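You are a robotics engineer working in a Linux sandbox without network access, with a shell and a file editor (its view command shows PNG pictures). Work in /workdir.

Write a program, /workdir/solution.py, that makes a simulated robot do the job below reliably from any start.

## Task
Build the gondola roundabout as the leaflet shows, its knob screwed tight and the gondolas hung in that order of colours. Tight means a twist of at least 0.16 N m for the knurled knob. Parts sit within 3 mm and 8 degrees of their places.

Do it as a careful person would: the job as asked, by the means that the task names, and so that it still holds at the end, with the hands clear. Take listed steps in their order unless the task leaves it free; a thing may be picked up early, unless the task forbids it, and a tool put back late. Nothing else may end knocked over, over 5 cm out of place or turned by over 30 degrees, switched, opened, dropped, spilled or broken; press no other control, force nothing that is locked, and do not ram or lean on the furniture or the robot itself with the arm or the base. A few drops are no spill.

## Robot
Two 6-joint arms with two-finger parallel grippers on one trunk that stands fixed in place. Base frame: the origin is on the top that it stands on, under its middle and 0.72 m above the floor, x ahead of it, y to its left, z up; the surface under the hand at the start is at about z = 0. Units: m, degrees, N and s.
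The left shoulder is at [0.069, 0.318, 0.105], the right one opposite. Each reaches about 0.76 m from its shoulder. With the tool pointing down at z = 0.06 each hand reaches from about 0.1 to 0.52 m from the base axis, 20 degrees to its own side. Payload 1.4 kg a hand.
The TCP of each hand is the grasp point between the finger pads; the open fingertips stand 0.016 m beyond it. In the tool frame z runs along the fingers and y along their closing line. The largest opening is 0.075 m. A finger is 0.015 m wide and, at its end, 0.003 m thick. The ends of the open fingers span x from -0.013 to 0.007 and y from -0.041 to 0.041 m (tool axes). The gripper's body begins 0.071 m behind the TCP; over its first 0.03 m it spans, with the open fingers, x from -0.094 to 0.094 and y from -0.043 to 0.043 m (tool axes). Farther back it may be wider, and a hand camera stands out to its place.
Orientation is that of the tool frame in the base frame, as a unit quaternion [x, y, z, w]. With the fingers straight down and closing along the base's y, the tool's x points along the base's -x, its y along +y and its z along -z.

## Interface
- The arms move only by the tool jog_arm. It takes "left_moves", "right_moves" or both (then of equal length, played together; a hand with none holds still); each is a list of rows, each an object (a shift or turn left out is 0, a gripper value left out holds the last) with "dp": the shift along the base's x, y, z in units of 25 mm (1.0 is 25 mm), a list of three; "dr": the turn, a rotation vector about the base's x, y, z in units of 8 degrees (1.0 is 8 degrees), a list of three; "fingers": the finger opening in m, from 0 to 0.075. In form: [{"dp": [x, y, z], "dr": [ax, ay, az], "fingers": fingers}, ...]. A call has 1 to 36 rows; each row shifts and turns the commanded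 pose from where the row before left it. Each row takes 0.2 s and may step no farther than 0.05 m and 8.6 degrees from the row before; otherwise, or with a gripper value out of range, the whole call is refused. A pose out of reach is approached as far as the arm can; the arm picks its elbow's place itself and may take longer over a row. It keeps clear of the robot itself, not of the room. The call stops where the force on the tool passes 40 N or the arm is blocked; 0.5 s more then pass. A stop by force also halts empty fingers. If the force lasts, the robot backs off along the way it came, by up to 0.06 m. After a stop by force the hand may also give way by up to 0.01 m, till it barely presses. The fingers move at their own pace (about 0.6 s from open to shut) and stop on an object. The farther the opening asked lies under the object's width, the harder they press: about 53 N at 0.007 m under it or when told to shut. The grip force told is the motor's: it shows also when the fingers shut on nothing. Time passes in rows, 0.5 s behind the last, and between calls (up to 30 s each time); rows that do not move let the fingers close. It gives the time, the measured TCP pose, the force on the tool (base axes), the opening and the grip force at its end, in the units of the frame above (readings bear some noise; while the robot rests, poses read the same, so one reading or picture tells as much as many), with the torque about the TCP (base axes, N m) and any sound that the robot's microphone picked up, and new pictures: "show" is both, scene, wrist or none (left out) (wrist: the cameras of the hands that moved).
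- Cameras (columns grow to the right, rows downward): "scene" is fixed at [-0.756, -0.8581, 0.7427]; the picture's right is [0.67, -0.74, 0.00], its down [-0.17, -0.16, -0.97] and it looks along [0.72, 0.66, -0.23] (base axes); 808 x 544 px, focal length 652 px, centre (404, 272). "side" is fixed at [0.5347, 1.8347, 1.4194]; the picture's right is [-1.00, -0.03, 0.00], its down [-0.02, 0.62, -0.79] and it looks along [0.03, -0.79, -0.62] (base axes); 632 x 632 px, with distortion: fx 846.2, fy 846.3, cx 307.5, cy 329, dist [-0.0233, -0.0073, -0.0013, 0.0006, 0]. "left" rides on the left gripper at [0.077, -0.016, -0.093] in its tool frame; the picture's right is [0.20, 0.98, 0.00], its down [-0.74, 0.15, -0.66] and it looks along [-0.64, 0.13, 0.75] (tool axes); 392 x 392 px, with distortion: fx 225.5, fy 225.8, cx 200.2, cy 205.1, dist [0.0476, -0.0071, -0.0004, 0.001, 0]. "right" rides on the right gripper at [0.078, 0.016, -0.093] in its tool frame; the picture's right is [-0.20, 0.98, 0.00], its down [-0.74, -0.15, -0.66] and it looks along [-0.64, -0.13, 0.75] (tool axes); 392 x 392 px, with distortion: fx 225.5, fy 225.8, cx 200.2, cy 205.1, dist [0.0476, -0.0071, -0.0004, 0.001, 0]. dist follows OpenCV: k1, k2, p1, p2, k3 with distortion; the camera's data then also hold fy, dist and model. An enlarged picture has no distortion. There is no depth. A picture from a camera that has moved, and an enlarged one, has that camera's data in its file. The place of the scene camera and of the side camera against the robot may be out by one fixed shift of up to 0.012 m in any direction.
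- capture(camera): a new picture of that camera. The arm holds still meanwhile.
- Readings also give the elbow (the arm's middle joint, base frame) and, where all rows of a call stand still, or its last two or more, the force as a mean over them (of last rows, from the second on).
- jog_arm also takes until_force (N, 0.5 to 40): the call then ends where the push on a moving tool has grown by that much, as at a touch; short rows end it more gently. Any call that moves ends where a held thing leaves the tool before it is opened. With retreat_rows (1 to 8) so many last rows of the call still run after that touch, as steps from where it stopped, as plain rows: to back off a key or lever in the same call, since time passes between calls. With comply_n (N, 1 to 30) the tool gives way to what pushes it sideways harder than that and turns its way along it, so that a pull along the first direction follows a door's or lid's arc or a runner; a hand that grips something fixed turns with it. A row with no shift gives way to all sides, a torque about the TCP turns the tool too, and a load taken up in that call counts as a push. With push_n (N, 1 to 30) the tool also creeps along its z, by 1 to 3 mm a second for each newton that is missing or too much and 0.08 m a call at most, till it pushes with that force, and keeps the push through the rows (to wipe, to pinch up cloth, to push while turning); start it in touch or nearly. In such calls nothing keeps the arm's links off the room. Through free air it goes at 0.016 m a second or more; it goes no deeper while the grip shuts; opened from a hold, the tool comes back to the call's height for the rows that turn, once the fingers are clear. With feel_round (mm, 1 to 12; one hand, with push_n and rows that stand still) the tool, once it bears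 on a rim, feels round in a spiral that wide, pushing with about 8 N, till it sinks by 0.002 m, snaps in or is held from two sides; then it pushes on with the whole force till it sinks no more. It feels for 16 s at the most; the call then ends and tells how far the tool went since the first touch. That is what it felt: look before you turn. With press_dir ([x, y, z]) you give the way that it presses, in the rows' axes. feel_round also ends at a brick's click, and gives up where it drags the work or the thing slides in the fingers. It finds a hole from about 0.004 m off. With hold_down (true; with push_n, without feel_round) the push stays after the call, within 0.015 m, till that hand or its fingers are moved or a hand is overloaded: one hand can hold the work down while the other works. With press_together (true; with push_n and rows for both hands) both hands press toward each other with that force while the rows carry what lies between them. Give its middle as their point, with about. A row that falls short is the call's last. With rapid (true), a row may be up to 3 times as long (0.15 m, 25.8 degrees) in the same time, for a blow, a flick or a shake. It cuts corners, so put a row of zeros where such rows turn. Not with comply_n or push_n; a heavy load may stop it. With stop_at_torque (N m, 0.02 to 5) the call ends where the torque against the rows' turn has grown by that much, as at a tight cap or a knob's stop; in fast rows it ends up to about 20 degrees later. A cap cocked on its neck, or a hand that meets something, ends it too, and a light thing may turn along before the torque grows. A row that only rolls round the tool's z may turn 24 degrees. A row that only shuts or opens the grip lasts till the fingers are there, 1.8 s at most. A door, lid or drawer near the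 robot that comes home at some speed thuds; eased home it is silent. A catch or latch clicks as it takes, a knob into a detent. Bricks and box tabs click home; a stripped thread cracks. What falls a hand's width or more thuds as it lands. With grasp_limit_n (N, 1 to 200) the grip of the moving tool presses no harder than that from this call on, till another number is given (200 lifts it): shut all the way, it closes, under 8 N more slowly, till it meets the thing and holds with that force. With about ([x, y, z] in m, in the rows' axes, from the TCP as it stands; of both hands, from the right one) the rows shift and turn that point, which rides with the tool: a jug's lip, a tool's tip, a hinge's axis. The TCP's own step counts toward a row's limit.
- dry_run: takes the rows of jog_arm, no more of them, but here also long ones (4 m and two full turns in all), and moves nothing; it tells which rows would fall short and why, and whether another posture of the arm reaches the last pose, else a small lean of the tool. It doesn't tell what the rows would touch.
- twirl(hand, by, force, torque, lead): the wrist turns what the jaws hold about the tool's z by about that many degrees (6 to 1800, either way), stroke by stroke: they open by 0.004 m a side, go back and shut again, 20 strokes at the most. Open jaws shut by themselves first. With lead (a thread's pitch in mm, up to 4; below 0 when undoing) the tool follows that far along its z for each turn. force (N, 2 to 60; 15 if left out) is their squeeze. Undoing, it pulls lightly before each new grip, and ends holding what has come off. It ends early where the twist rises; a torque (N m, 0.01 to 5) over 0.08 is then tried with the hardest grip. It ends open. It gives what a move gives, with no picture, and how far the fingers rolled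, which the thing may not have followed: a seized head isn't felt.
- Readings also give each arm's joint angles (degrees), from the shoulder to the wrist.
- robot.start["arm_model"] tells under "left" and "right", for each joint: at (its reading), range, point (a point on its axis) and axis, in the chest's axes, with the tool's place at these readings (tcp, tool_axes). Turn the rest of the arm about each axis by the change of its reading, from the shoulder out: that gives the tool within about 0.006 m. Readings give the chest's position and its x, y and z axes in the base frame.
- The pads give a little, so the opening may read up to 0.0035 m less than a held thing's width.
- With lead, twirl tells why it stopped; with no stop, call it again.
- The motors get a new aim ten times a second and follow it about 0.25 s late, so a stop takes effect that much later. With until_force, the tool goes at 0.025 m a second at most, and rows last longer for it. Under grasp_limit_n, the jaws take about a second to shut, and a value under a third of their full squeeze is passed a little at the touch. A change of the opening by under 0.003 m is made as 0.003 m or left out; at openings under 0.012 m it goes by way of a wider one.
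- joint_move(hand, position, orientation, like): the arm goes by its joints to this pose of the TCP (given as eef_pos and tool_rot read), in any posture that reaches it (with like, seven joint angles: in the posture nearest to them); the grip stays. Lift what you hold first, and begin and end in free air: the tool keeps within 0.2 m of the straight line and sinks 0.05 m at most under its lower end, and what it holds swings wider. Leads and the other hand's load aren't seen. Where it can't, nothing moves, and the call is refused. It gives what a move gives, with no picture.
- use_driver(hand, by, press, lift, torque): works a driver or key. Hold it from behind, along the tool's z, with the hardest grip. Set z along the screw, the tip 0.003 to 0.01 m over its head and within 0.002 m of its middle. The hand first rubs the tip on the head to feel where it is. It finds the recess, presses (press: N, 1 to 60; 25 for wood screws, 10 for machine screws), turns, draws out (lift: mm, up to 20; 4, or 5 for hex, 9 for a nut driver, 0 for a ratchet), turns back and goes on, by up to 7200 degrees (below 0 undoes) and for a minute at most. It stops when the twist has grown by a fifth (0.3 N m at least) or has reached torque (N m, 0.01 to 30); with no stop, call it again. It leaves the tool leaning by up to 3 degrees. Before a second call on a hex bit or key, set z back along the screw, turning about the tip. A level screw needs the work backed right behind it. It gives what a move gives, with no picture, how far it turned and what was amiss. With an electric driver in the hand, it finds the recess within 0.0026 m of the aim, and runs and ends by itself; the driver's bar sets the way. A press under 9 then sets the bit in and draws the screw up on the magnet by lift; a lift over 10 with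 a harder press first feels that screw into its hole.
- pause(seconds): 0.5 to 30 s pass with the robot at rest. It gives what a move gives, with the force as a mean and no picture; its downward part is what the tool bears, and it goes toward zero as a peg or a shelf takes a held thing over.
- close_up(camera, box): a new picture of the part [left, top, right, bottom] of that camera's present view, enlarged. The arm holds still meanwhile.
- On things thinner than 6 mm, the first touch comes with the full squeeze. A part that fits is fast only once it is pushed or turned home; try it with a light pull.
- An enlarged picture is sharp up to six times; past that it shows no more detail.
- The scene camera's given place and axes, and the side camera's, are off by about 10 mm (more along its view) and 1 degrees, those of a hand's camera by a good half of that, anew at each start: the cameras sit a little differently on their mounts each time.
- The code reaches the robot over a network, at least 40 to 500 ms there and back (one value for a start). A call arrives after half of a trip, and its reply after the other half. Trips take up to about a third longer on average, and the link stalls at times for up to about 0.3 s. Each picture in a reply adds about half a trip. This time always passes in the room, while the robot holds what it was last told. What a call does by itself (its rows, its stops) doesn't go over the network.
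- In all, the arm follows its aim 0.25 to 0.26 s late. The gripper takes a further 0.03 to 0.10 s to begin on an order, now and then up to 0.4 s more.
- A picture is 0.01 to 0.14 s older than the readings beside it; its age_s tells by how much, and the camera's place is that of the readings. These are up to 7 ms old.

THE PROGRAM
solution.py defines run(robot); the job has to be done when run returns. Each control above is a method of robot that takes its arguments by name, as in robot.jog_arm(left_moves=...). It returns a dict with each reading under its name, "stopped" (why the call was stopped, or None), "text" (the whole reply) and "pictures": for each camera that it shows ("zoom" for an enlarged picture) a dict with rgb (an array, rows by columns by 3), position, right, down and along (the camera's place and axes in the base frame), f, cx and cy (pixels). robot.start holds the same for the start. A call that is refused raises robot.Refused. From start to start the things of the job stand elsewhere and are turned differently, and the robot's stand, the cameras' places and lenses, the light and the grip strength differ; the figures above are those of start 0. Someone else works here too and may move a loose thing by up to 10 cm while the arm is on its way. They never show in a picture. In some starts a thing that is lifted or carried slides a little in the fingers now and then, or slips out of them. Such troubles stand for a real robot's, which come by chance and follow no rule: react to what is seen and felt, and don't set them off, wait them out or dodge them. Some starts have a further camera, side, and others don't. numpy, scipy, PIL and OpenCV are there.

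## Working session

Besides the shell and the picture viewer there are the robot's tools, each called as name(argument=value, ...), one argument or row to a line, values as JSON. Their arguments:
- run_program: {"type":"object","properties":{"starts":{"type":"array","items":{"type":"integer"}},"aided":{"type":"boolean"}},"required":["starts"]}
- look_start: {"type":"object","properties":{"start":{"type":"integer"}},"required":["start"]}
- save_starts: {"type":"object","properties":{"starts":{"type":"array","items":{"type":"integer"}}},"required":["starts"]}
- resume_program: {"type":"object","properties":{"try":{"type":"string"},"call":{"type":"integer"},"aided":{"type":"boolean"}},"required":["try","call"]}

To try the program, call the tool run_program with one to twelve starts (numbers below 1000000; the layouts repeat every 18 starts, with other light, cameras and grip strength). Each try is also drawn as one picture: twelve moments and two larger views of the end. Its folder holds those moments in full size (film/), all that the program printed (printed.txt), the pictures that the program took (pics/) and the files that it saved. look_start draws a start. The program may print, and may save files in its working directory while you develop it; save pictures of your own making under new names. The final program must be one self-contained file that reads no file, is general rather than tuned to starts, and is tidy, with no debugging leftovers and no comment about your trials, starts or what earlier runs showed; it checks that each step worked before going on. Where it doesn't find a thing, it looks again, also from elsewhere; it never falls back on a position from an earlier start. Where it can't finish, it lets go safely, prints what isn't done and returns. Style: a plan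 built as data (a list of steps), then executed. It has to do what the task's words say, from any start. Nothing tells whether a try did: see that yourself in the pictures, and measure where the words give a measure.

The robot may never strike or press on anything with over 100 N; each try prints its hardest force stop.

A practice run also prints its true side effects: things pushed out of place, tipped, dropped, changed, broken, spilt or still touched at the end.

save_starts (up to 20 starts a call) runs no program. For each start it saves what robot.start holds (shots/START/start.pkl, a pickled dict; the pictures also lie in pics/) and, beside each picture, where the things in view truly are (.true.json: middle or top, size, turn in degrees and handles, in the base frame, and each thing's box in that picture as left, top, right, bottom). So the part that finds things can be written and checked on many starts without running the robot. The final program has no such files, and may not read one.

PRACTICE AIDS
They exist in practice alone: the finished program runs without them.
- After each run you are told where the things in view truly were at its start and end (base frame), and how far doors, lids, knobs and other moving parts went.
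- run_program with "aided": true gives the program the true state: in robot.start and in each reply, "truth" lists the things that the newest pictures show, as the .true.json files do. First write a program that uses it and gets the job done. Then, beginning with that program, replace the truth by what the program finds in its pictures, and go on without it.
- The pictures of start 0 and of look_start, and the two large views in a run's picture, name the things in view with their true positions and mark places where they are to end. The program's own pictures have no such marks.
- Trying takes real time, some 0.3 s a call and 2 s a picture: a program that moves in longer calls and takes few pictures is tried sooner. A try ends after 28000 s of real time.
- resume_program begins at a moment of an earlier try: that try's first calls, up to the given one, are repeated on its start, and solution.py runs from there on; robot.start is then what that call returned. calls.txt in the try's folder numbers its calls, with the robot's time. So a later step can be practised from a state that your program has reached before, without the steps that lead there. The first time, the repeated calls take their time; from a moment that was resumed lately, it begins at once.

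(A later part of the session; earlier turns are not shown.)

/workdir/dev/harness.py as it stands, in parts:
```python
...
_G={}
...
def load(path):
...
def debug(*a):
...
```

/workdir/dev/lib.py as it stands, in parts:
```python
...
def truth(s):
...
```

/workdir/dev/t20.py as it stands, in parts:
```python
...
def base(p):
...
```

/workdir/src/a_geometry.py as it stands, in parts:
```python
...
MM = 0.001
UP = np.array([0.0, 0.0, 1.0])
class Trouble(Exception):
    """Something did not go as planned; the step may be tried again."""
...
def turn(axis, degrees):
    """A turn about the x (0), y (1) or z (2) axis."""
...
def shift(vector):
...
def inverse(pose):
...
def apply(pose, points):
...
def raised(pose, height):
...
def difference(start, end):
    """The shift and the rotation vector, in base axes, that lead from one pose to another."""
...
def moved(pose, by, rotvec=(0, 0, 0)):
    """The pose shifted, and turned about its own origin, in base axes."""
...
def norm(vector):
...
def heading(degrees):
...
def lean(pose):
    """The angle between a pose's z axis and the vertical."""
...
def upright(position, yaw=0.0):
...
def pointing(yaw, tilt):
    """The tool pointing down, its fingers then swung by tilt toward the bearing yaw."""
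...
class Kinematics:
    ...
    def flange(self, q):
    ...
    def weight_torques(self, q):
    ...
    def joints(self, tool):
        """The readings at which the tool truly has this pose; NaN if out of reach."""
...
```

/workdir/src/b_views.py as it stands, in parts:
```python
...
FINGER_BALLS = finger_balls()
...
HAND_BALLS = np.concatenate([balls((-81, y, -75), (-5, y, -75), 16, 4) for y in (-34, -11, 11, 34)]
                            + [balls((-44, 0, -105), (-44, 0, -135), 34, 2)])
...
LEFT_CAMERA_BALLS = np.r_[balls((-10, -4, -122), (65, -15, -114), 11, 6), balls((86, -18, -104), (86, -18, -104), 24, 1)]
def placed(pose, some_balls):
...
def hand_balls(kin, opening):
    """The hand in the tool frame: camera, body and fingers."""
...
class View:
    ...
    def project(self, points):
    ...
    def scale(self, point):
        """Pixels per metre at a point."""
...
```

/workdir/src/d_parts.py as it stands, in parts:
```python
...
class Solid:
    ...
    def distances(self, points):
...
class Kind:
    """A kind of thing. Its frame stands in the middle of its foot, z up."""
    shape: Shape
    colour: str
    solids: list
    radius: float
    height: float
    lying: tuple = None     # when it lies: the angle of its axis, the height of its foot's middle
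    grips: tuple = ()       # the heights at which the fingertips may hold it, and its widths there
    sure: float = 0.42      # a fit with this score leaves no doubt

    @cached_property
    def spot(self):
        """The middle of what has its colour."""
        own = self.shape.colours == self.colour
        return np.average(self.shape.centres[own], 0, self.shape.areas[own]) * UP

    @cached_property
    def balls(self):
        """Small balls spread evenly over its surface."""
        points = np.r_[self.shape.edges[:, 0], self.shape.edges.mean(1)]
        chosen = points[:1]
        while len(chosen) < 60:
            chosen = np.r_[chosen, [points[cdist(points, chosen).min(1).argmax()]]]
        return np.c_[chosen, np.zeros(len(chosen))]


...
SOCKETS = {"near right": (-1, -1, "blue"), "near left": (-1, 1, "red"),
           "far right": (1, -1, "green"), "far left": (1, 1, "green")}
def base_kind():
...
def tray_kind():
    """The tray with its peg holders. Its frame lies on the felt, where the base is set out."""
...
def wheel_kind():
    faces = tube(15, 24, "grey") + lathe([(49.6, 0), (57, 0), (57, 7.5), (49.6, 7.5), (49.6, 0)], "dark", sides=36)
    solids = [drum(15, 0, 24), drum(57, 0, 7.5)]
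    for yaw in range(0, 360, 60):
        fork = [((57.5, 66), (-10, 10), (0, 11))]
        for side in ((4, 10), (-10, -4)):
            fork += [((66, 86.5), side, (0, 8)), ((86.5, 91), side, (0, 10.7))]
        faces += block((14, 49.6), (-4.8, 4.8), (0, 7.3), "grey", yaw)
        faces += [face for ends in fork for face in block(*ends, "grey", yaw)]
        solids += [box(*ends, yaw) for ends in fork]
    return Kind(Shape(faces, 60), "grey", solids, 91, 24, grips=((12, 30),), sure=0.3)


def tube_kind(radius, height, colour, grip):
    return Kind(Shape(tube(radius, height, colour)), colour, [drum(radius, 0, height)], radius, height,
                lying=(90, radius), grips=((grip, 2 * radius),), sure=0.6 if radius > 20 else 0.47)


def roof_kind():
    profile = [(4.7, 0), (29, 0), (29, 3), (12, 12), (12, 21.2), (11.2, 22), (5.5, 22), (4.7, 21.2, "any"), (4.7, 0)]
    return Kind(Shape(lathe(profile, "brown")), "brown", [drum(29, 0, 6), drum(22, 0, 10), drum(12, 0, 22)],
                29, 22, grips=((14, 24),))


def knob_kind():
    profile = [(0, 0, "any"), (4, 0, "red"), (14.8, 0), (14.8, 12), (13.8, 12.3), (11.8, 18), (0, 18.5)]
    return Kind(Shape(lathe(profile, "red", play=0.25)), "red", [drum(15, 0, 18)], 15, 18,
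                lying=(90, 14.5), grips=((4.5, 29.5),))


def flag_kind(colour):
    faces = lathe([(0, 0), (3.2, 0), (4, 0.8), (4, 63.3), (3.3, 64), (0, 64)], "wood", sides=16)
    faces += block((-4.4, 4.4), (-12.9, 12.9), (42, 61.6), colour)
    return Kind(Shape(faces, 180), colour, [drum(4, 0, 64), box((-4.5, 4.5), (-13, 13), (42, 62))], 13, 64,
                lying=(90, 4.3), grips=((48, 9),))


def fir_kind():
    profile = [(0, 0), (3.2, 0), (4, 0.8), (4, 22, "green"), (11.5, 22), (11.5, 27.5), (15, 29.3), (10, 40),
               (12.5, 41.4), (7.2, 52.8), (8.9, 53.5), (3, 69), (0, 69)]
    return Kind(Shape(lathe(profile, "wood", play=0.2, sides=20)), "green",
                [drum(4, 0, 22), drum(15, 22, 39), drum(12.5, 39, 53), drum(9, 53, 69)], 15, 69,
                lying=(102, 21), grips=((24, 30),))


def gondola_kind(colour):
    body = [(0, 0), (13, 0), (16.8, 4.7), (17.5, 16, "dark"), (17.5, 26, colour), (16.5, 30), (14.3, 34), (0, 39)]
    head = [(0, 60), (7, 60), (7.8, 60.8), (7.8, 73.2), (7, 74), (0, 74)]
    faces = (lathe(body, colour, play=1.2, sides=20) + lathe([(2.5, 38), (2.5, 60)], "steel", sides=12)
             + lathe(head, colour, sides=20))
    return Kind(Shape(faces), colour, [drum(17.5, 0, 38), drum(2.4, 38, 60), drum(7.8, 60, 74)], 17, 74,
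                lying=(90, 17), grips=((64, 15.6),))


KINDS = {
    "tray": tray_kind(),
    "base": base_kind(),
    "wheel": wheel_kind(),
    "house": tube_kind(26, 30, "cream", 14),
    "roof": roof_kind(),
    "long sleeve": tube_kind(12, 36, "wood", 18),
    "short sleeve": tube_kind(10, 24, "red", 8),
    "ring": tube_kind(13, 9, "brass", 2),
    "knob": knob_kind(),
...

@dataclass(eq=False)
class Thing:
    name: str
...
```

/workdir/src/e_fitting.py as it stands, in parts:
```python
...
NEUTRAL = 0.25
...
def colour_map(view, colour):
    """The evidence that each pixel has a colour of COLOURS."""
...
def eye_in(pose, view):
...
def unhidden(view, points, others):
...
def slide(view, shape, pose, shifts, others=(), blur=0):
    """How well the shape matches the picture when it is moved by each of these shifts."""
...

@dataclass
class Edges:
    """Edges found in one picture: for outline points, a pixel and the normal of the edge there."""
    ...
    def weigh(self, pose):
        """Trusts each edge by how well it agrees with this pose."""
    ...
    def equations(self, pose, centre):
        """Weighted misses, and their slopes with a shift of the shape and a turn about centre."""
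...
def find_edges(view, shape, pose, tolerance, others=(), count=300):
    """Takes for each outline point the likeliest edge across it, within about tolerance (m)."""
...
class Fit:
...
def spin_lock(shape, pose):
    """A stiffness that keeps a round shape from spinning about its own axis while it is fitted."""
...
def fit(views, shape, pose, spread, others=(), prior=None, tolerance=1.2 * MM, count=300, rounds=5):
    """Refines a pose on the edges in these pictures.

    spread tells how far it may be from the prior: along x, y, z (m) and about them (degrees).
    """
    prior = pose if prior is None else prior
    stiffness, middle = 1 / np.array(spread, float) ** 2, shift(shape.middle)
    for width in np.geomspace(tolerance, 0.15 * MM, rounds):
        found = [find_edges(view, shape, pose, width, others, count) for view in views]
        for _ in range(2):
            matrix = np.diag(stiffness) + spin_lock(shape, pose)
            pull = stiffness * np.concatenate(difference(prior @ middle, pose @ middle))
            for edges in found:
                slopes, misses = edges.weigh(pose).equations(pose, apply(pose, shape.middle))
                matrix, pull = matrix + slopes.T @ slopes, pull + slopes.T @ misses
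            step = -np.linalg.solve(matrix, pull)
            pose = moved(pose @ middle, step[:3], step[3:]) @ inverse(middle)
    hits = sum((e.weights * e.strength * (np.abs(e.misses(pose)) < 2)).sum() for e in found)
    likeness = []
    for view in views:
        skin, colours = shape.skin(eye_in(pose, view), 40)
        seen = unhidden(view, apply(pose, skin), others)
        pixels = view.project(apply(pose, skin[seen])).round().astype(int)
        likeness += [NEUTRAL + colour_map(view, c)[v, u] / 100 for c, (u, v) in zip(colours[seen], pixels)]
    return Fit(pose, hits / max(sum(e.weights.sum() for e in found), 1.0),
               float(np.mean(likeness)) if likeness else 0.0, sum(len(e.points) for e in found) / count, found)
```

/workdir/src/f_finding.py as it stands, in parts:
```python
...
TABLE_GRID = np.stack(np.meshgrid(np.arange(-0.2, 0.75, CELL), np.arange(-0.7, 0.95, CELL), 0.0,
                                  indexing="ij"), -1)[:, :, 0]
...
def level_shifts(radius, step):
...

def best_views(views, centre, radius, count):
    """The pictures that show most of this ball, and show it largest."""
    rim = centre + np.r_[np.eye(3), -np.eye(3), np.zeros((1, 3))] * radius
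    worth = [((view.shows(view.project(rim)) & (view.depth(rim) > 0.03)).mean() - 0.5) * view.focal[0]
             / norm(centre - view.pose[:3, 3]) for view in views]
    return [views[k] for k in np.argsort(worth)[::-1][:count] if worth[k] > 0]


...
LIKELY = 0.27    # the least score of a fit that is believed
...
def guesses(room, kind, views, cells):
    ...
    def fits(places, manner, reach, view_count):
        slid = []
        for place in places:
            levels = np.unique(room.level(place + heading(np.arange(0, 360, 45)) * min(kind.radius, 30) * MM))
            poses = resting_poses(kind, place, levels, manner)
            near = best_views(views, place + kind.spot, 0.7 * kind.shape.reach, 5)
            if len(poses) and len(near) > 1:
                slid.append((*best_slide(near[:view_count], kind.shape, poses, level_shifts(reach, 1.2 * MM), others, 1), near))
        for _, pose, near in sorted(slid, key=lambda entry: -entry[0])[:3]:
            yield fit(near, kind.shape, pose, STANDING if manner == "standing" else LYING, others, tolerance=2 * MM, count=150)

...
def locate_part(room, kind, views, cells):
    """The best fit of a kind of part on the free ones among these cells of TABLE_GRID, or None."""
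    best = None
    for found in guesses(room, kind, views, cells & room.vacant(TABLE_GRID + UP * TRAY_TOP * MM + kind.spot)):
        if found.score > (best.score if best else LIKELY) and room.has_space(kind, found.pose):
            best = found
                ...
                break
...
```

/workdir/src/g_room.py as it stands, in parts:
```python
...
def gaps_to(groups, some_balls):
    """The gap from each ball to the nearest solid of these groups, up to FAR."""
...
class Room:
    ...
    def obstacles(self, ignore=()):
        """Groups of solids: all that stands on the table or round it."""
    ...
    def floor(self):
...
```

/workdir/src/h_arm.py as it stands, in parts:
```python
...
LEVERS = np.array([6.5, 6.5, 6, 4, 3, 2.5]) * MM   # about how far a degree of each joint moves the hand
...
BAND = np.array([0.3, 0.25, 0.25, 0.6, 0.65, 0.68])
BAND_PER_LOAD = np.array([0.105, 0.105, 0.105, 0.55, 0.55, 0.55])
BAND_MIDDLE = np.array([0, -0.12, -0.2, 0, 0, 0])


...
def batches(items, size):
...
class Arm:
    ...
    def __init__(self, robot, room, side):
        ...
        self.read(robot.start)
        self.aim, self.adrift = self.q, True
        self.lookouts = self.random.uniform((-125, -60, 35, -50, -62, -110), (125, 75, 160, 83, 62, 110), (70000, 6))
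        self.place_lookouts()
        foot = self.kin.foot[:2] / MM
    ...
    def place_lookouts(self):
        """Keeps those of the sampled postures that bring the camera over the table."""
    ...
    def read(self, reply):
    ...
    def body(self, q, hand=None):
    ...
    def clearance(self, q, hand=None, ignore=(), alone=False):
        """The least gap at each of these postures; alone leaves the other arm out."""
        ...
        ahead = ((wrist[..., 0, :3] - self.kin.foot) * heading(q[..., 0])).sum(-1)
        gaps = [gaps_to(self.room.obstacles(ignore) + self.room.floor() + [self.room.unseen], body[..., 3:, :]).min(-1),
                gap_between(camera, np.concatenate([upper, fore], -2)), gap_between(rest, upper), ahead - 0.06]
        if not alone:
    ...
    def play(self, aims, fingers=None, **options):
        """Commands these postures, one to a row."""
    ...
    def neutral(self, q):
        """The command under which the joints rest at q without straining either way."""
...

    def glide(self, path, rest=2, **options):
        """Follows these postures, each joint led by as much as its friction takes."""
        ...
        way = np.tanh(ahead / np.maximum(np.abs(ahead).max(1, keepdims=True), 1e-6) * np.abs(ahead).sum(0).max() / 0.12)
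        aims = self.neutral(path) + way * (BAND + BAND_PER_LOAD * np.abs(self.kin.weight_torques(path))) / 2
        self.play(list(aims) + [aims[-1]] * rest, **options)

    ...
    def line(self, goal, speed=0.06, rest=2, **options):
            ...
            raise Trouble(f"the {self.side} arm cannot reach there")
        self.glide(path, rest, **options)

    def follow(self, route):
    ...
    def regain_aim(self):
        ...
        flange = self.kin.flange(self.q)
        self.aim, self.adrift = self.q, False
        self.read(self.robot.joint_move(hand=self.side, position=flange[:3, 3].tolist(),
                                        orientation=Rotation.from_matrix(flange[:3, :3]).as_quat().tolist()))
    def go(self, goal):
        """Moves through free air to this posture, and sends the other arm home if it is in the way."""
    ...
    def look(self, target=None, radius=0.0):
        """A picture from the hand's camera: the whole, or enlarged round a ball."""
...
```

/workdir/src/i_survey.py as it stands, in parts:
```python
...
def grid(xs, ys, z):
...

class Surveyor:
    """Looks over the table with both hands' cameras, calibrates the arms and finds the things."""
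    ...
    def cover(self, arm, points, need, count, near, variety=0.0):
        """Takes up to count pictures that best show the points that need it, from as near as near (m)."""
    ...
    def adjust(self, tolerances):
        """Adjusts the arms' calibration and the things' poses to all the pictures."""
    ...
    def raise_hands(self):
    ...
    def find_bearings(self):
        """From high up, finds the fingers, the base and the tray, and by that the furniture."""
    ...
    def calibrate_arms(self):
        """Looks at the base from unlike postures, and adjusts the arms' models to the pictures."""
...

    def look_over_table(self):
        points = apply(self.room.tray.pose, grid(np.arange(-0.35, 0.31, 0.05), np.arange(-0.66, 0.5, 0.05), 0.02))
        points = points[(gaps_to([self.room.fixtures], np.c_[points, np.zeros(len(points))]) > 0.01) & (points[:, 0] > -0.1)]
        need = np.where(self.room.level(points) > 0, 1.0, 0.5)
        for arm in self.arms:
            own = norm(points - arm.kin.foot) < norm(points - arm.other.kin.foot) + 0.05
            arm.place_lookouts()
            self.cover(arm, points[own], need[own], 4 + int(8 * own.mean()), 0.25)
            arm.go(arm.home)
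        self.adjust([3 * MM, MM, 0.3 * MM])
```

View /workdir/dev/m.png

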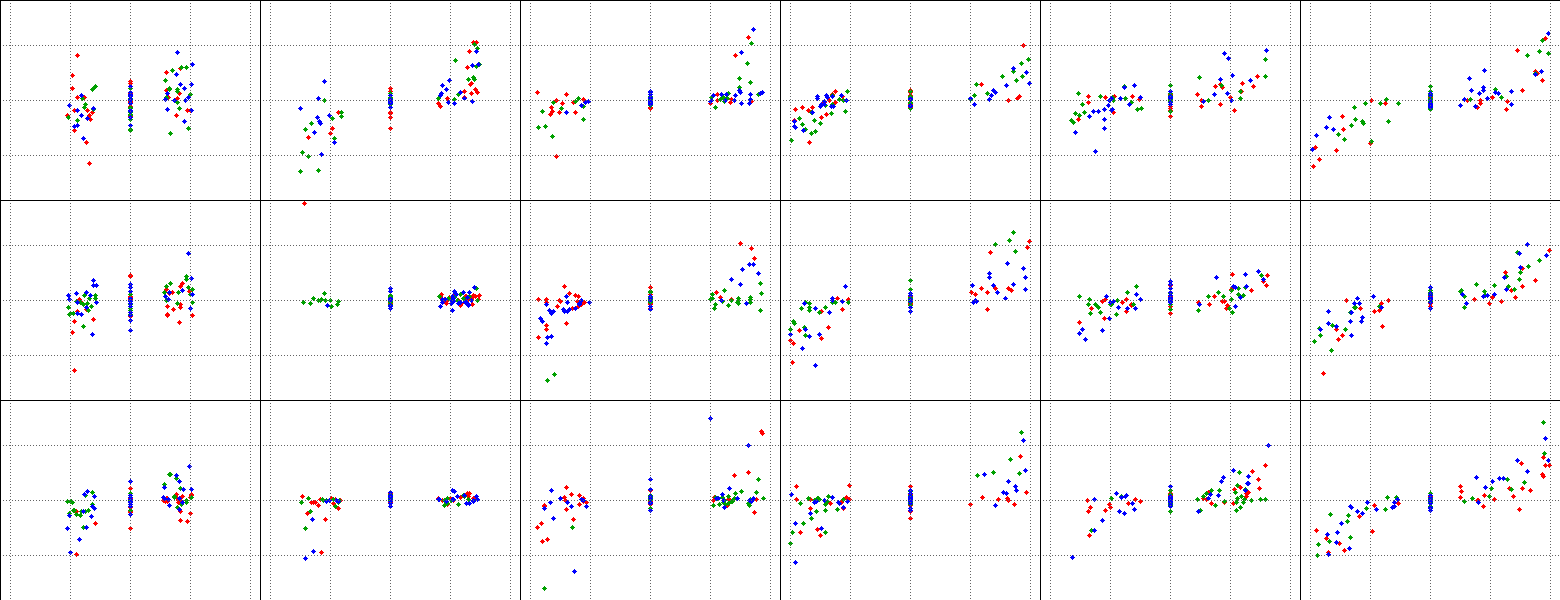

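```bash
cd /workdir && python3 - <<'E'
p='src/h_arm.py';s=open(p).read()
s=s.replace('''BAND_MIDDLE = np.array([0, -0.12, -0.2, 0, 0, 0])
''','''BAND_MIDDLE = np.array([0, -0.05, -0.12, 0, 0, 0])
# A command of one row moves it by a share of what exceeds a threshold, which also grows with its load.
PULSE = np.array([0.6, 0.8, 0.75, 0.6, 0.9, 0.9])
PULSE_PER_LOAD = np.array([0, 0.14, 0.14, 0.9, 0.9, 0.9])
PULSE_SHARE = np.array([0.9, 0.9, 0.9, 0.5, 0.36, 0.45])
''')
s=s.replace('''        self.aim, self.adrift = self.q, True
        self.lookouts =''','''        self.aim, self.adrift = self.q, True
        self.lead, self.stickiness = np.zeros(6), np.zeros((6, 2))
        self.lookouts =''')
s=s.replace('''    def glide(self, path, rest=2, **options):''','''    def glide(self, path, rest=2, friction=1.0, **options):''')
s=s.replace('''        aims = self.neutral(path) + way * (BAND + BAND_PER_LOAD * np.abs(self.kin.weight_torques(path))) / 2
''','''        leads = friction * way * (BAND + BAND_PER_LOAD * np.abs(self.kin.weight_torques(path))) / 2
        aims, self.lead = self.neutral(path) + leads, leads[-1]
''')
s=s.replace('''        self.glide(path, rest, **options)
''','''        self.glide(path, rest, friction=1.5, **options)

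    def nudge(self, step):
        """Moves the joints by fractions of a degree, with a brief pulse, and learns how hard they stick."""
        start, way = self.q, np.sign(step) * (np.abs(step) * LEVERS > 0.12 * MM)
        which = np.arange(6), (way > 0).astype(int)
        rest = np.r_[self.aim[0] - self.lead[0], self.neutral(start)[1:]]
        threshold = PULSE + PULSE_PER_LOAD * np.abs(self.kin.weight_torques(start)) + self.stickiness[which]
        self.lead = np.zeros(6)
        self.play([rest + way * (threshold + np.minimum(np.abs(step) / PULSE_SHARE, np.abs(step) + 1))] + [rest + step] * 2)
        short = way * (step - (self.q - start))
        self.stickiness[which] = np.clip(self.stickiness[which] + np.clip(0.5 * short / PULSE_SHARE, -0.15, 0.15), -0.4, 0.6)

    def settle(self, goal, tolerance):
        """Nudges the tool to within this distance of a pose."""
        for _ in range(7):
            by, rotvec = difference(self.tool, goal)
            if norm(by) < tolerance:
                return
            weights = np.repeat([1 / MM, 0.4], 3)
            slopes = self.kin.slopes(self.q, self.kin.flange(self.q)[:3, 3])[:, 1:] * weights[:, None]
            reluctance = np.diag([1.0, 3.0, 0.1, 0.1, 0.1])
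            self.nudge(np.r_[0, np.linalg.solve(slopes.T @ slopes + reluctance, slopes.T @ (np.r_[by, rotvec] * weights))])
''')
s=s.replace('''        self.aim, self.adrift = self.q, False
''','''        self.aim, self.lead, self.adrift = self.q, np.zeros(6), False
''')
open(p,'w').write(s)

p='src/e_fitting.py';s=open(p).read()
a=s.index('    hits = sum(')
s=s[:a]+'''    return rate(shape, pose, found, others, count)


def rate(shape, pose, found, others, count):
    hits = sum((e.weights * e.strength * (np.abs(e.misses(pose)) < 2)).sum() for e in found)
    likeness = []
    for view in (edges.view for edges in found):
        skin, colours = shape.skin(eye_in(pose, view), 40)
        seen = unhidden(view, apply(pose, skin), others)
        pixels = view.project(apply(pose, skin[seen])).round().astype(int)
        likeness += [NEUTRAL + colour_map(view, c)[v, u] / 100 for c, (u, v) in zip(colours[seen], pixels)]
    return Fit(pose, hits / max(sum(e.weights.sum() for e in found), 1.0),
               float(np.mean(likeness)) if likeness else 0.0, sum(len(e.points) for e in found) / count, found)


def fit_beside(views, shape, pose, landmark, others):
    """Fits a shape while each camera's place is corrected by a landmark, a (shape, pose) pair, in its picture."""
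    count, middle = 260, shift(shape.middle)
    stiffness = 1 / np.r_[[4 * MM] * 3, [6] * 3, ([1.5 * MM] * 3 + [0.15] * 3) * len(views)] ** 2
    priors = [pose @ middle] + [view.pose for view in views]
    for width in np.geomspace(MM, 0.15 * MM, 5):
        found = [find_edges(view, shape, pose, width, others, count) for view in views]
        fixed = [find_edges(view, *landmark, width, [(shape, pose), *others], count) for view in views]
        for _ in range(2):
            now = [pose @ middle] + [view.pose for view in views]
            matrix, pull = np.diag(stiffness), stiffness * np.ravel([difference(*pair) for pair in zip(priors, now)])
            matrix[:6, :6] += spin_lock(shape, pose)
            for k, view in enumerate(views):
                for edges, at, moves in ((found[k], pose, 1.0), (fixed[k], landmark[1], 0.0)):
                    own, misses = edges.weigh(at).equations(at, now[0][:3, 3])
                    slopes, used = np.c_[own * moves, -edges.equations(at, view.pose[:3, 3])[0]], np.r_[:6, 6 * k + 6:6 * k + 12]
                    matrix[np.ix_(used, used)] += slopes.T @ slopes
                    pull[used] += slopes.T @ misses
            steps = -np.linalg.solve(matrix, pull).reshape(-1, 2, 3)
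            pose = moved(now[0], *steps[0]) @ inverse(middle)
            for view, step in zip(views, steps[1:]):
                view.pose = moved(view.pose, *step)
    return rate(shape, pose, found, others, count), rate(*landmark, fixed, [(shape, pose), *others], count)


'''
open(p,'w').write(s)

p='src/f_finding.py';s=open(p).read()
s=s.replace('''def best_views(''','''def slide_across(view, shape, pose, reach, others=()):
    """The shift across the line of sight, up to reach, with which a shape matches a picture best."""
    shifts = level_shifts(reach, reach / 16) @ view.pose[:3, :3].T
    blur = int(np.clip(0.8 * MM * view.scale(apply(pose, shape.middle)), 1, 4))
    scores = slide(view, shape, pose, shifts, others, blur)
    return shifts[(scores * (1 - 0.15 * norm(shifts) / reach)).argmax()]


def best_views(''')
s=s.replace('''level_shifts(reach, 1.2 * MM), others, 1), near))''','''level_shifts(reach, 1.2 * MM), others, 1), near))''')
s=s.replace("(best.score if best else LIKELY)","(best.score if best else 0.5 * LIKELY)")
open(p,'w').write(s)

p='src/d_parts.py';s=open(p).read()
s=s.replace("grips=((12, 30),)","grips=((19, 30),)").replace("grips=((14, 24),)","grips=((20.5, 24),)").replace("grips=((4.5, 29.5),)","grips=((11, 29.5),)")
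s=s.replace("grips=((48, 9),)","grips=((54, 26),)").replace("grips=((24, 30),)","grips=((31, 30),)").replace("grips=((64, 15.6),)","grips=((71.5, 15.6), (20, 36))")
s=s.replace('tube_kind(26, 30, "cream", 14)','tube_kind(26, 30, "cream", 22)').replace('tube_kind(12, 36, "wood", 18)','tube_kind(12, 36, "wood", 28)').replace('tube_kind(10, 24, "red", 8)','tube_kind(10, 24, "red", 17)').replace('tube_kind(13, 9, "brass", 2)','tube_kind(13, 9, "brass", 10)')
s=s.replace("# the heights at which the fingertips may hold it","# the heights at which the pads may hold it")
open(p,'w').write(s)

p='src/h_arm.py';s=open(p).read()
s=s.replace('''        gaps = [gaps_to(self.room.obstacles(ignore) + self.room.floor() + [self.room.unseen], body[..., 3:, :]).min(-1),
''','''        may_graze = 8 * MM * (body[..., 3:, 3] < 4 * MM)    # the fingertips and the load may come down to the table
        gaps = [gaps_to(self.room.obstacles(ignore) + [self.room.unseen], body[..., 3:, :]).min(-1),
                (gaps_to(self.room.floor(), body[..., 3:, :]) + may_graze).min(-1),
''')
open(p,'w').write(s)

p='src/i_survey.py';s=open(p).read()
a=s.index('    def look_over_table')
s=s[:a]+'''    def look_over_table(self):
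        """Returns new pictures of the whole table."""
        first = len(self.views)
        points = apply(self.room.tray.pose, grid(np.arange(-0.35, 0.31, 0.05), np.arange(-0.66, 0.5, 0.05), 0.02))
        points = points[(gaps_to([self.room.fixtures], np.insert(points, 3, 0.0, 1)) > 0.01) & (points[:, 0] > -0.1)]
        need = np.where(self.room.level(points) > 0, 1.0, 0.5)
        for arm in self.arms:
            own = norm(points - arm.kin.foot) < norm(points - arm.other.kin.foot) + 0.05
            arm.place_lookouts()
            self.cover(arm, points[own], need[own] * arm.random.uniform(0.5, 1, own.sum()), 4 + int(8 * own.mean()), 0.25)
            arm.go(arm.home)
        return self.views[first:]

    def look_round(self, place, radius, count):
        """Returns new pictures of the table round a place."""
        first, arm = len(self.views), min(self.arms, key=lambda a: norm(place - a.kin.foot))
        points = place * (1, 1, 0) + level_shifts(radius, radius / 3) + UP * 0.025
        self.cover(arm, points, np.ones(len(points)), count, 0.12 + radius, variety=0.3)
        return self.views[first:]

    def find(self, part, views, cells):
        """Looks for a part in these pictures; at a doubtful find, it takes a closer look."""
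        for _ in range(2):
            found = locate_part(self.room, part.kind, views, cells)
            if found and found.score < min(part.kind.sure, 1.3 * LIKELY):
                place = apply(found.pose, part.kind.spot)
                debug("doubt", part.name, found.score, place)  # dev
                cells = cells & ~cells_round(place, 0.03)
                found = locate_part(self.room, part.kind, self.look_round(place, 0.04, 3), cells_round(place, 0.06))
                if not found or found.score < LIKELY:
                    continue
            part.pose = found and found.pose
            debug("found", part.name, found and (round(found.score, 2), found.pose[:3, 3], lean(found.pose).round()))  # dev
            break

    def find_parts(self, views):
        """Finds all parts whose place is not known, the most telling ones first."""
        for fresh in (False, True):
            missing = [part for part in self.room.parts if part.pose is None]
            if missing and fresh:
                views = self.look_over_table()
            for part in sorted(missing, key=lambda p: list(KINDS.values()).index(p.kind)):
                self.find(part, views, cells_round(UP, np.inf))

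    def survey(self):
        self.raise_hands()
        self.find_bearings()
        views = list(self.views)
        self.calibrate_arms()
        views += self.look_over_table()
        self.adjust([3 * MM, MM, 0.3 * MM])
        self.find_parts(views)
        self.adjust([MM, 0.3 * MM])
        self.views, self.room.unseen = [], []


'''
s=s.replace('''class Surveyor:''','''def cells_round(place, radius):
    return norm((TABLE_GRID - place)[..., :2]) < radius


class Surveyor:''')
open(p,'w').write(s)
p='src/d_parts.py';s=open(p).read()
a=s.index('KINDS = {');b=s.index('@dataclass(eq=False)\nclass Thing')
s=s[:a]+'''KINDS = {  # the most telling ones first
    "tray": tray_kind(),
    "base": base_kind(),
    **{f"{colour} gondola": gondola_kind(colour)
       for colour in ("blue", "yellow", "red", "purple", "orange", "green")},
    "wheel": wheel_kind(),
    "fir": fir_kind(),
    "knob": knob_kind(),
    "short sleeve": tube_kind(10, 24, "red", 17),
    **{f"{colour} flag": flag_kind(colour) for colour in ("blue", "red")},
    "roof": roof_kind(),
    "house": tube_kind(26, 30, "cream", 22),
    "long sleeve": tube_kind(12, 36, "wood", 28),
    "ring": tube_kind(13, 9, "brass", 10),
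}


'''+s[b:]
s=s.replace("@dataclass\nclass Kind","@dataclass(eq=False)\nclass Kind")
s=s.replace('''leaves no doubt
''','''leaves no doubt
    reversible: bool = False
''').replace("sure=0.6 if radius > 20 else 0.47)","sure=0.6 if radius > 20 else 0.47, reversible=True)")
open(p,'w').write(s)
E
cat > src/j_grasps.py <<'E'
# ---------------------------------------------------------------- choosing how to hold a part

PINCH = np.array([0, 0, 10 * MM])    # the point between the pads that goes on a part's axis
GAPE = 5.5 * MM                      # how far each open finger stands off a part
TILTS, SPINS = np.arange(-150, 151, 6), np.arange(0, 360, 15)
EXTRA_CARRY = 6.0                    # what setting a part down on the way costs


@dataclass(eq=False)
class Station:
    """A pose at which a part is taken or left."""
    pose: np.ndarray
    way: np.ndarray     # the shifts from that pose through which the hand comes, the farthest first


def table_station(kind, pose):
    """A part on the table is reached from straight above."""
    rise = 0.055 if lean(pose) < 45 and kind.height - kind.grips[0][0] > 20 else 0.04
    return Station(pose, np.outer(np.linspace(rise, 0, 4), UP))


@lru_cache(None)
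def grasps_of(kind):
    """By grip, tilt and spin: the tool in the part's frame, the part's width, and whether the hand fits there."""
    heights, widths = np.transpose(kind.grips) * MM
    tools = raised(pointing(SPINS, TILTS[:, None]) @ shift(-PINCH), heights[:, None, None])
    widths = widths[:, None, None] + np.zeros(tools.shape[:3])
    fits = np.ones(widths.shape, bool)
    if kind.shape.period == 180:
        widths[..., SPINS % 180 == 90] = FLAG_THICKNESS * MM
        fits[..., SPINS % 90 > 0] = False
    for grip, (_, width) in enumerate(kind.grips):
        finger = FINGER_BALLS + (0, width * MM / 2 + 2 * MM, 0, 0)
        hand = np.r_[HAND_BALLS, LEFT_CAMERA_BALLS, finger, finger * (1, -1, 1, 1)]
        fits[grip] &= gaps_to([kind.solids], placed(tools[grip], hand)).min(-1) > 1.5 * MM
        if heights[grip] > (kind.height - 4) * MM:
            fits[grip, np.abs(TILTS) > 72] = False
    return tools, widths, fits


def strain(arm, tools, way, hand, ignore):
    """How awkward it is to bring the tool to each of these poses by this way; infinite if it cannot be done."""
    q = arm.kin.joints(shift(way)[:, None] @ tools)
    slack, costs = arm.kin.slack(q).min(0), np.full(len(tools), np.inf)
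    for batch in batches(np.flatnonzero((slack > 2) & (np.abs(q[..., 4]).max(0) < 76)), 60):
        gap = arm.clearance(q[:, batch], hand, ignore, alone=True).min(0)
        costs[batch] = np.where(gap > 2 * MM, 0.014 / np.maximum(gap, MM), np.inf)
    return costs + np.nan_to_num(5 / slack.clip(1) + (q[-1, :, 4] / 55) ** 2 + (q[-1, :, 5] / 150) ** 2)


@dataclass
class Carry:
    """An arm takes a part and brings it to a station."""
    arm: Arm
    tool_in_part: np.ndarray
    width: float
    to: Station


class Chooser:
    """Plans how a part gets from the table to its goal: at once, or set down and taken anew on the way."""

    def __init__(self, room, arms, part):
        self.room, self.arms, self.part, self.kind = room, arms, part, part.kind
        self.tools, self.widths, self.fits = grasps_of(part.kind)

    def costs(self, station):
        """By arm, grip, tilt and spin: how awkward that grasp is at this station."""
        tools = station.pose @ self.tools
        level = np.abs(tools[..., 2, 1]) < (0.2 if lean(station.pose) > 45 else 0.5)
        costs = np.full((len(self.arms),) + self.widths.shape, np.inf)
        for own, arm in zip(costs, self.arms):
            for width in np.unique(self.widths):
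                some = self.fits & level & (self.widths == width)
                own[some] = strain(arm, tools[some], station.way, hand_balls(arm.kin, width + 2 * GAPE), [self.part])
        return costs

    def with_symmetry(self, costs):
        """A part may be left in any pose that looks the same, so each grasp costs as little as the best of its like."""
        like = (SPINS[:, None] - SPINS) % (self.kind.shape.period or 1) == 0
        return np.where(like, costs[..., None, :], np.inf).min(-1)

    def free_spots(self, count):
        """Level, roomy places for setting the part down, near the middle of the table first."""
        radius = max(self.kind.shape.reach, 0.03)
        places = grid(np.arange(0.16, 0.45, 0.01), np.arange(-0.35, 0.6, 0.01), 0.0)
        levels = self.room.level(places[:, None] + heading(np.arange(0, 360, 45)) * min(radius + 0.012, 0.055))
        places[:, 2] = levels.max(1)
        space = np.min([solid.distances(places + UP * 0.015) for group in self.room.obstacles([self.part]) for solid in group], 0)
        worth = np.minimum(space - radius, 0.05) - 0.15 * norm(places - (0.26, 0.02, 0)) + places[:, 2]
        worth[(np.ptp(levels, axis=1) > 0) | (space < 0.92 * radius + 0.006)] = -np.inf
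        for _ in range(count):
            if np.isfinite(worth.max()):
                spot = places[worth.argmax()]
                worth[norm(places - spot) < 0.09] = -np.inf
                yield spot

    def relays(self, spot):
        """The stations at which the part could rest on this spot."""
        kind, poses = self.kind, []
        if kind.steady:
            poses += list(upright(spot, np.arange(0, kind.shape.period or 1, 15)))
        if kind.lying and (lean(self.part.pose) > 45 or not kind.steady):
            lying = raised(turn(2, np.arange(0, 360, 30)) @ turn(1, kind.lying[0]), kind.lying[1] * MM)
            poses += list(shift(spot - apply(lying, kind.shape.middle) * (1, 1, 0)) @ lying)
        return [table_station(kind, pose) for pose in poses
                if gaps_to(self.room.obstacles([self.part]), placed(pose, kind.balls)).min() > 6 * MM]

    def first_carry(self, goal, bias):
        """The first carry of the best plan. bias adds to the costs at the goal, by arm, grip, tilt and spin."""
        start, end = self.costs(table_station(self.kind, self.part.pose)), self.with_symmetry(self.costs(goal)) + bias
        plans, takes = [(start + end, goal)], {}
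        for tried, spot in enumerate(self.free_spots(6)):
            if min(total.min() for total, _ in plans) < EXTRA_CARRY * (1.8 + tried):
                break
            takes.update({relay: self.costs(relay) for relay in self.relays(spot)})
            leaves = {relay: self.with_symmetry(costs) + EXTRA_CARRY for relay, costs in takes.items()}
            onward = np.min([end] + [leaves[relay] + (takes[relay] + end).min() for relay in takes], 0)
            plans[1:] = [(start + leaves[relay] + (takes[relay] + onward).min(), relay) for relay in takes]
        total, to = min(plans, key=lambda plan: plan[0].min())
        if np.isinf(total.min()):
            raise Trouble(f"no way to hold the {self.part.name} was found")
        arm, *grasp = np.unravel_index(total.argmin(), total.shape)
        debug("carry", self.part.name, self.arms[arm].side, "grip", grasp[0], "tilt", TILTS[grasp[1]], "cost", total.min(), start[(arm, *grasp)], "goal" if to is goal else (to.pose[:3, 3], to.pose[:3, 2]))  # dev
        return Carry(self.arms[arm], self.tools[tuple(grasp)], self.widths[tuple(grasp)], to)


E
python3 - <<'E'
p='/workdir/src/d_parts.py';s=open(p).read()
s=s.replace('''    reversible: bool = False
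''','''    reversible: bool = False
    steady: bool = True     # it may be stood on the table
''')
s=s.replace("grips=((54, 26),))","grips=((54, 26),), steady=False)").replace("grips=((31, 30),))","grips=((31, 30),), steady=False)")
s=s.replace("def flag_kind(colour):","FLAG_THICKNESS = 9\n\n\ndef flag_kind(colour):")
open(p,'w').write(s)
E
cat > dev/t22.py <<'E'
from lib import *
import io
def goals(room):
    B=room.base.pose;G={}
    for n,k in (('blue flag','near right'),('red flag','near left'),('fir 1','far right'),('fir 2','far left')):
        x,y,_=SOCKETS[k];G[n]=(B@shift(np.array([x*78,y*78,9])*MM),None,np.outer([.035,.015,0],UP))
    for n,z in (('house',21),('roof',51),('long sleeve',73),('short sleeve',109),('ring',133),('wheel',142),('knob',166)):
        zz=max(z,142);G[n]=(B@shift(UP*z*MM),B@shift(UP*zz*MM),np.outer([.192-zz*MM,.178-zz*MM,0],UP))
    for i,c in enumerate(("blue","yellow","red","purple","orange","green")):
        P=B@turn(2,-90-60*i)@shift((.0765,0,.09));G[c+' gondola']=(P,None,np.array([P[:3,0]*.028+UP*.008,P[:3,0]*.014+UP*.008,UP*.022,0*UP]))
    return G
for s in map(int,sys.argv[1:]):
    S=load(f'found{s}.pkl');room=S.room;room.unseen=[];t0=time.time();out=[]
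    if room.things['fir 2'].pose is None:
        t=[t for t in truth(s) if t['tilt']==102][0];P=turn(2,{5:2,11:5}[s])@turn(1,102);room.things['fir 2'].pose=shift(np.array(t['centre'])+{5:(.013,.003,0),11:(0,0,0)}[s]-apply(P,UP*.0345))@P
    for n,(final,at,way) in goals(room).items():
        part=room.things[n];goal=Station(final if at is None else at,way);o=[]
        bias=np.zeros((2,len(part.kind.grips),1,1));bias[1]+=10;bias[:,1:]=np.inf
        for i in range(4):
            _G['log']=io.StringIO()
            try:c=Chooser(room,S.arms,part).first_carry(goal,bias)
            except Trouble: o.append('NONE');break
            w=_G['log'].getvalue().split(' grip ')[1].split();o.append('%s%s%s:%.0f(%.0f)'%(c.arm.side[0],'b' if w[0]=='1' else '',w[2],float(w[4]),float(w[5])))
            if c.to is goal:break
            part.pose=c.to.pose
        part.pose=final;out.append(n[:3]+n.split()[-1][0]+' '+' '.join(o))
    print(s,'%.0fs'%(time.time()-t0),' | '.join(out),flush=True)
E
cd dev; (timeout 570 python3 t22.py 0 1 2 3 4 5 6 7 8 > o1.txt 2>&1 &  timeout 570 python3 t22.py 9 10 11 12 13 14 15 16 17 > o2.txt 2>&1; wait); cat o1.txt o2.txt
```

```text
Traceback (most recent call last):
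  File "/workdir/dev/t22.py", line 20, in <module>
    _G['log']=io.StringIO()
    ^^
NameError: name '_G' is not defined
Traceback (most recent call last):
  File "/workdir/dev/t22.py", line 20, in <module>
    _G['log']=io.StringIO()
    ^^
NameError: name '_G' is not defined
```

```bash
cd /workdir/dev; sed -i 's/^import io/import io\nfrom lib import _G/' t22.py; (timeout 570 python3 t22.py 0 1 2 3 4 5 6 7 8 > o1.txt 2>&1 &  timeout 570 python3 t22.py 9 10 11 12 13 14 15 16 17 > o2.txt 2>&1; wait); cat o1.txt o2.txt
```

```text
0 15s bluf l6:2(1) | redf l18:2(1) | fir1 l36:3(1) | fir2 l18:2(1) | houh l36:2(1) | roor l36:2(1) | lons l36:2(1) | shos l42:2(1) | rinr l42:3(2) | whew l42:2(1) | knok l30:4(2) | blug l36:3(1) | yelg l42:2(0) | redg l42:2(1) | purg NONE | orag l30:2(0) | greg l36:3(1)
1 16s bluf l18:2(1) | redf l-6:3(1) | fir1 l18:2(1) | fir2 l18:2(1) | houh l36:2(1) | roor l30:3(1) | lons l30:3(1) | shos l42:2(1) | rinr l42:3(2) | whew r12:10(1) l36:2(1) | knok r6:13(1) l30:4(2) | blug l36:2(0) | yelg l36:3(1) | redg l30:2(1) | purg l30:3(0) | orag NONE | greg l30:2(1)
2 20s bluf l24:1(1) | redf l30:1(1) | fir1 l30:3(2) | fir2 l18:2(1) | houh l42:1(1) | roor l30:2(1) | lons l30:2(1) | shos r-120:15(3) l90:3(2) | rinr l48:5(3) | whew r18:10(1) l42:2(1) | knok l42:7(5) | blug lb114:15(1) l72:7(5) | yelg l42:2(1) | redg l48:2(0) | purg NONE | orag l36:2(1) | greg l54:4(1)
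3 9s bluf l18:2(1) | redf l6:4(2) | fir1 l24:2(1) | fir2 l24:2(1) | houh l42:2(1) | roor l30:3(1) | lons l36:3(1) | shos l42:2(1) | rinr l42:3(2) | whew l48:4(3) | knok NONE | blug l42:2(0) | yelg l36:4(2) | redg l30:2(1) | purg l30:3(1) | orag l36:2(0) | greg l30:2(1)
4 18s bluf l24:1(1) | redf l18:2(1) | fir1 l24:2(1) | fir2 l24:3(1) | houh l42:2(1) | roor l30:2(1) | lons l30:3(1) | shos r12:10(1) l42:2(1) | rinr l42:3(2) | whew r42:12(1) | knok r6:12(1) l42:4(1) | blug l36:2(0) | yelg l42:2(1) | redg NONE | purg NONE | orag l36:2(0) | greg l48:4(1)
5 14s bluf l18:1(1) | redf l6:3(1) | fir1 l18:2(1) | fir2 NONE | houh l42:2(1) | roor l30:3(1) | lons l30:3(1) | shos l42:2(1) | rinr r6:12(2) l36:3(2) | whew l48:4(3) | knok r-12:13(2) l36:4(1) | blug l36:2(0) | yelg l36:3(1) | redg l30:2(0) | purg l30:3(1) | orag lb126:18(2) l66:5(2) | greg l36:2(1)
6 12s bluf l18:1(1) | redf l24:2(2) | fir1 l36:2(1) | fir2 l30:2(1) | houh l42:1(1) | roor l42:2(1) | lons l30:2(1) | shos l30:2(1) | rinr l42:2(1) | whew r30:10(1) l42:2(1) | knok l42:5(3) | blug l36:2(0) | yelg l54:2(1) | redg NONE | purg l36:2(1) | orag lb132:15(1) l72:5(2) | greg l42:2(1)
7 14s bluf l18:2(1) | redf l24:1(1) | fir1 l36:2(1) | fir2 l24:2(1) | houh l42:1(1) | roor l30:2(1) | lons l36:2(1) | shos NONE | rinr l42:3(2) | whew r18:10(1) l48:3(2) | knok r0:12(1) l36:4(1) | blug lb120:13(1) l72:4(2) | yelg l42:2(1) | redg l48:2(1) | purg l36:2(1) | orag l36:2(0) | greg l60:4(1)
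8 14s bluf l18:2(1) | redf l18:2(1) | fir1 l36:2(1) | fir2 l36:2(1) | houh l42:1(1) | roor l36:2(1) | lons l30:2(1) | shos l90:4(2) | rinr l42:4(3) | whew r30:10(1) l42:2(1) | knok l42:4(2) | blug l36:2(0) | yelg l42:2(1) | redg lb120:14(2) l54:3(2) | purg l30:2(1) | orag l36:2(1) | greg l60:4(1)
9 15s bluf l18:2(1) | redf l0:3(1) | fir1 l18:2(1) | fir2 l6:2(1) | houh l36:2(1) | roor l30:3(1) | lons l24:4(2) | shos l42:2(1) | rinr l-30:6(2) | whew l48:4(3) | knok l36:4(2) | blug lb108:15(3) l72:4(2) | yelg l30:3(1) | redg l30:2(0) | purg l30:3(0) | orag l30:2(1) | greg l30:3(2)
10 12s bluf l18:2(1) | redf l12:2(1) | fir1 l18:2(1) | fir2 l24:2(1) | houh l42:1(1) | roor l36:2(1) | lons l30:2(1) | shos l42:2(1) | rinr l42:3(2) | whew r24:10(1) l42:2(1) | knok r12:12(1) l36:4(1) | blug l36:2(1) | yelg l48:2(1) | redg l60:3(2) | purg l30:2(0) | orag lb120:15(1) l66:4(1) | greg l60:4(1)
11 14s bluf l18:2(1) | redf l0:3(1) | fir1 l18:3(1) | fir2 NONE | houh l42:2(1) | roor l30:3(1) | lons l30:4(2) | shos l42:2(1) | rinr NONE | whew r18:10(1) l42:2(1) | knok r-12:13(2) l36:4(2) | blug l36:2(1) | yelg l42:3(1) | redg l30:2(1) | purg l30:3(1) | orag l36:2(0) | greg l36:2(1)
12 10s bluf l18:2(1) | redf l18:1(1) | fir1 l18:2(1) | fir2 l24:2(1) | houh l36:1(1) | roor l30:2(1) | lons l30:2(1) | shos l42:3(1) | rinr l42:3(2) | whew r42:12(1) | knok l42:6(4) | blug l36:2(1) | yelg l36:3(1) | redg l36:2(1) | purg l30:3(1) | orag l36:2(0) | greg l30:2(1)
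13 12s bluf l18:1(1) | redf l18:1(1) | fir1 l24:2(1) | fir2 l18:2(1) | houh l36:1(1) | roor l30:2(1) | lons l30:2(1) | shos r12:10(1) l36:2(1) | rinr l42:3(2) | whew r24:10(1) l42:2(1) | knok l42:4(2) | blug l36:2(1) | yelg l36:2(1) | redg l42:2(1) | purg l36:2(0) | orag l36:2(1) | greg l42:3(1)
14 12s bluf l24:1(1) | redf l18:1(1) | fir1 l30:2(1) | fir2 NONE | houh l42:1(1) | roor l36:2(1) | lons l30:2(1) | shos l42:2(1) | rinr r0:12(2) l42:3(1) | whew r12:10(1) l42:2(1) | knok l42:4(2) | blug l36:2(1) | yelg l42:2(1) | redg l36:2(1) | purg l30:3(1) | orag l36:2(0) | greg l36:3(1)
15 15s bluf l6:2(1) | redf l6:2(1) | fir1 l24:2(1) | fir2 l12:2(1) | houh l36:2(1) | roor l30:3(1) | lons l30:3(1) | shos l30:3(2) | rinr r-18:14(3) l36:3(2) | whew r18:10(1) l36:2(1) | knok r6:13(2) l36:4(1) | blug l42:2(0) | yelg l36:3(1) | redg l30:2(1) | purg l24:3(1) | orag NONE | greg l30:2(1)
16 7s bluf l6:2(1) | redf l18:2(1) | fir1 l24:2(1) | fir2 l36:3(1) | houh l48:1(1) | roor l42:2(1) | lons l30:2(1) | shos l42:2(1) | rinr l-30:5(2) | whew l42:2(1) | knok l30:4(1) | blug l30:3(1) | yelg l36:2(1) | redg l36:2(1) | purg l30:2(1) | orag l30:2(1) | greg l36:2(0)
17 12s bluf l12:2(1) | redf l18:2(1) | fir1 l24:2(1) | fir2 l30:3(1) | houh l42:2(1) | roor l42:2(1) | lons l24:2(1) | shos l42:2(1) | rinr NONE | whew l42:2(1) | knok l30:4(1) | blug NONE | yelg l42:2(0) | redg l42:2(1) | purg l36:2(1) | orag l30:2(1) | greg l36:2(1)
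```

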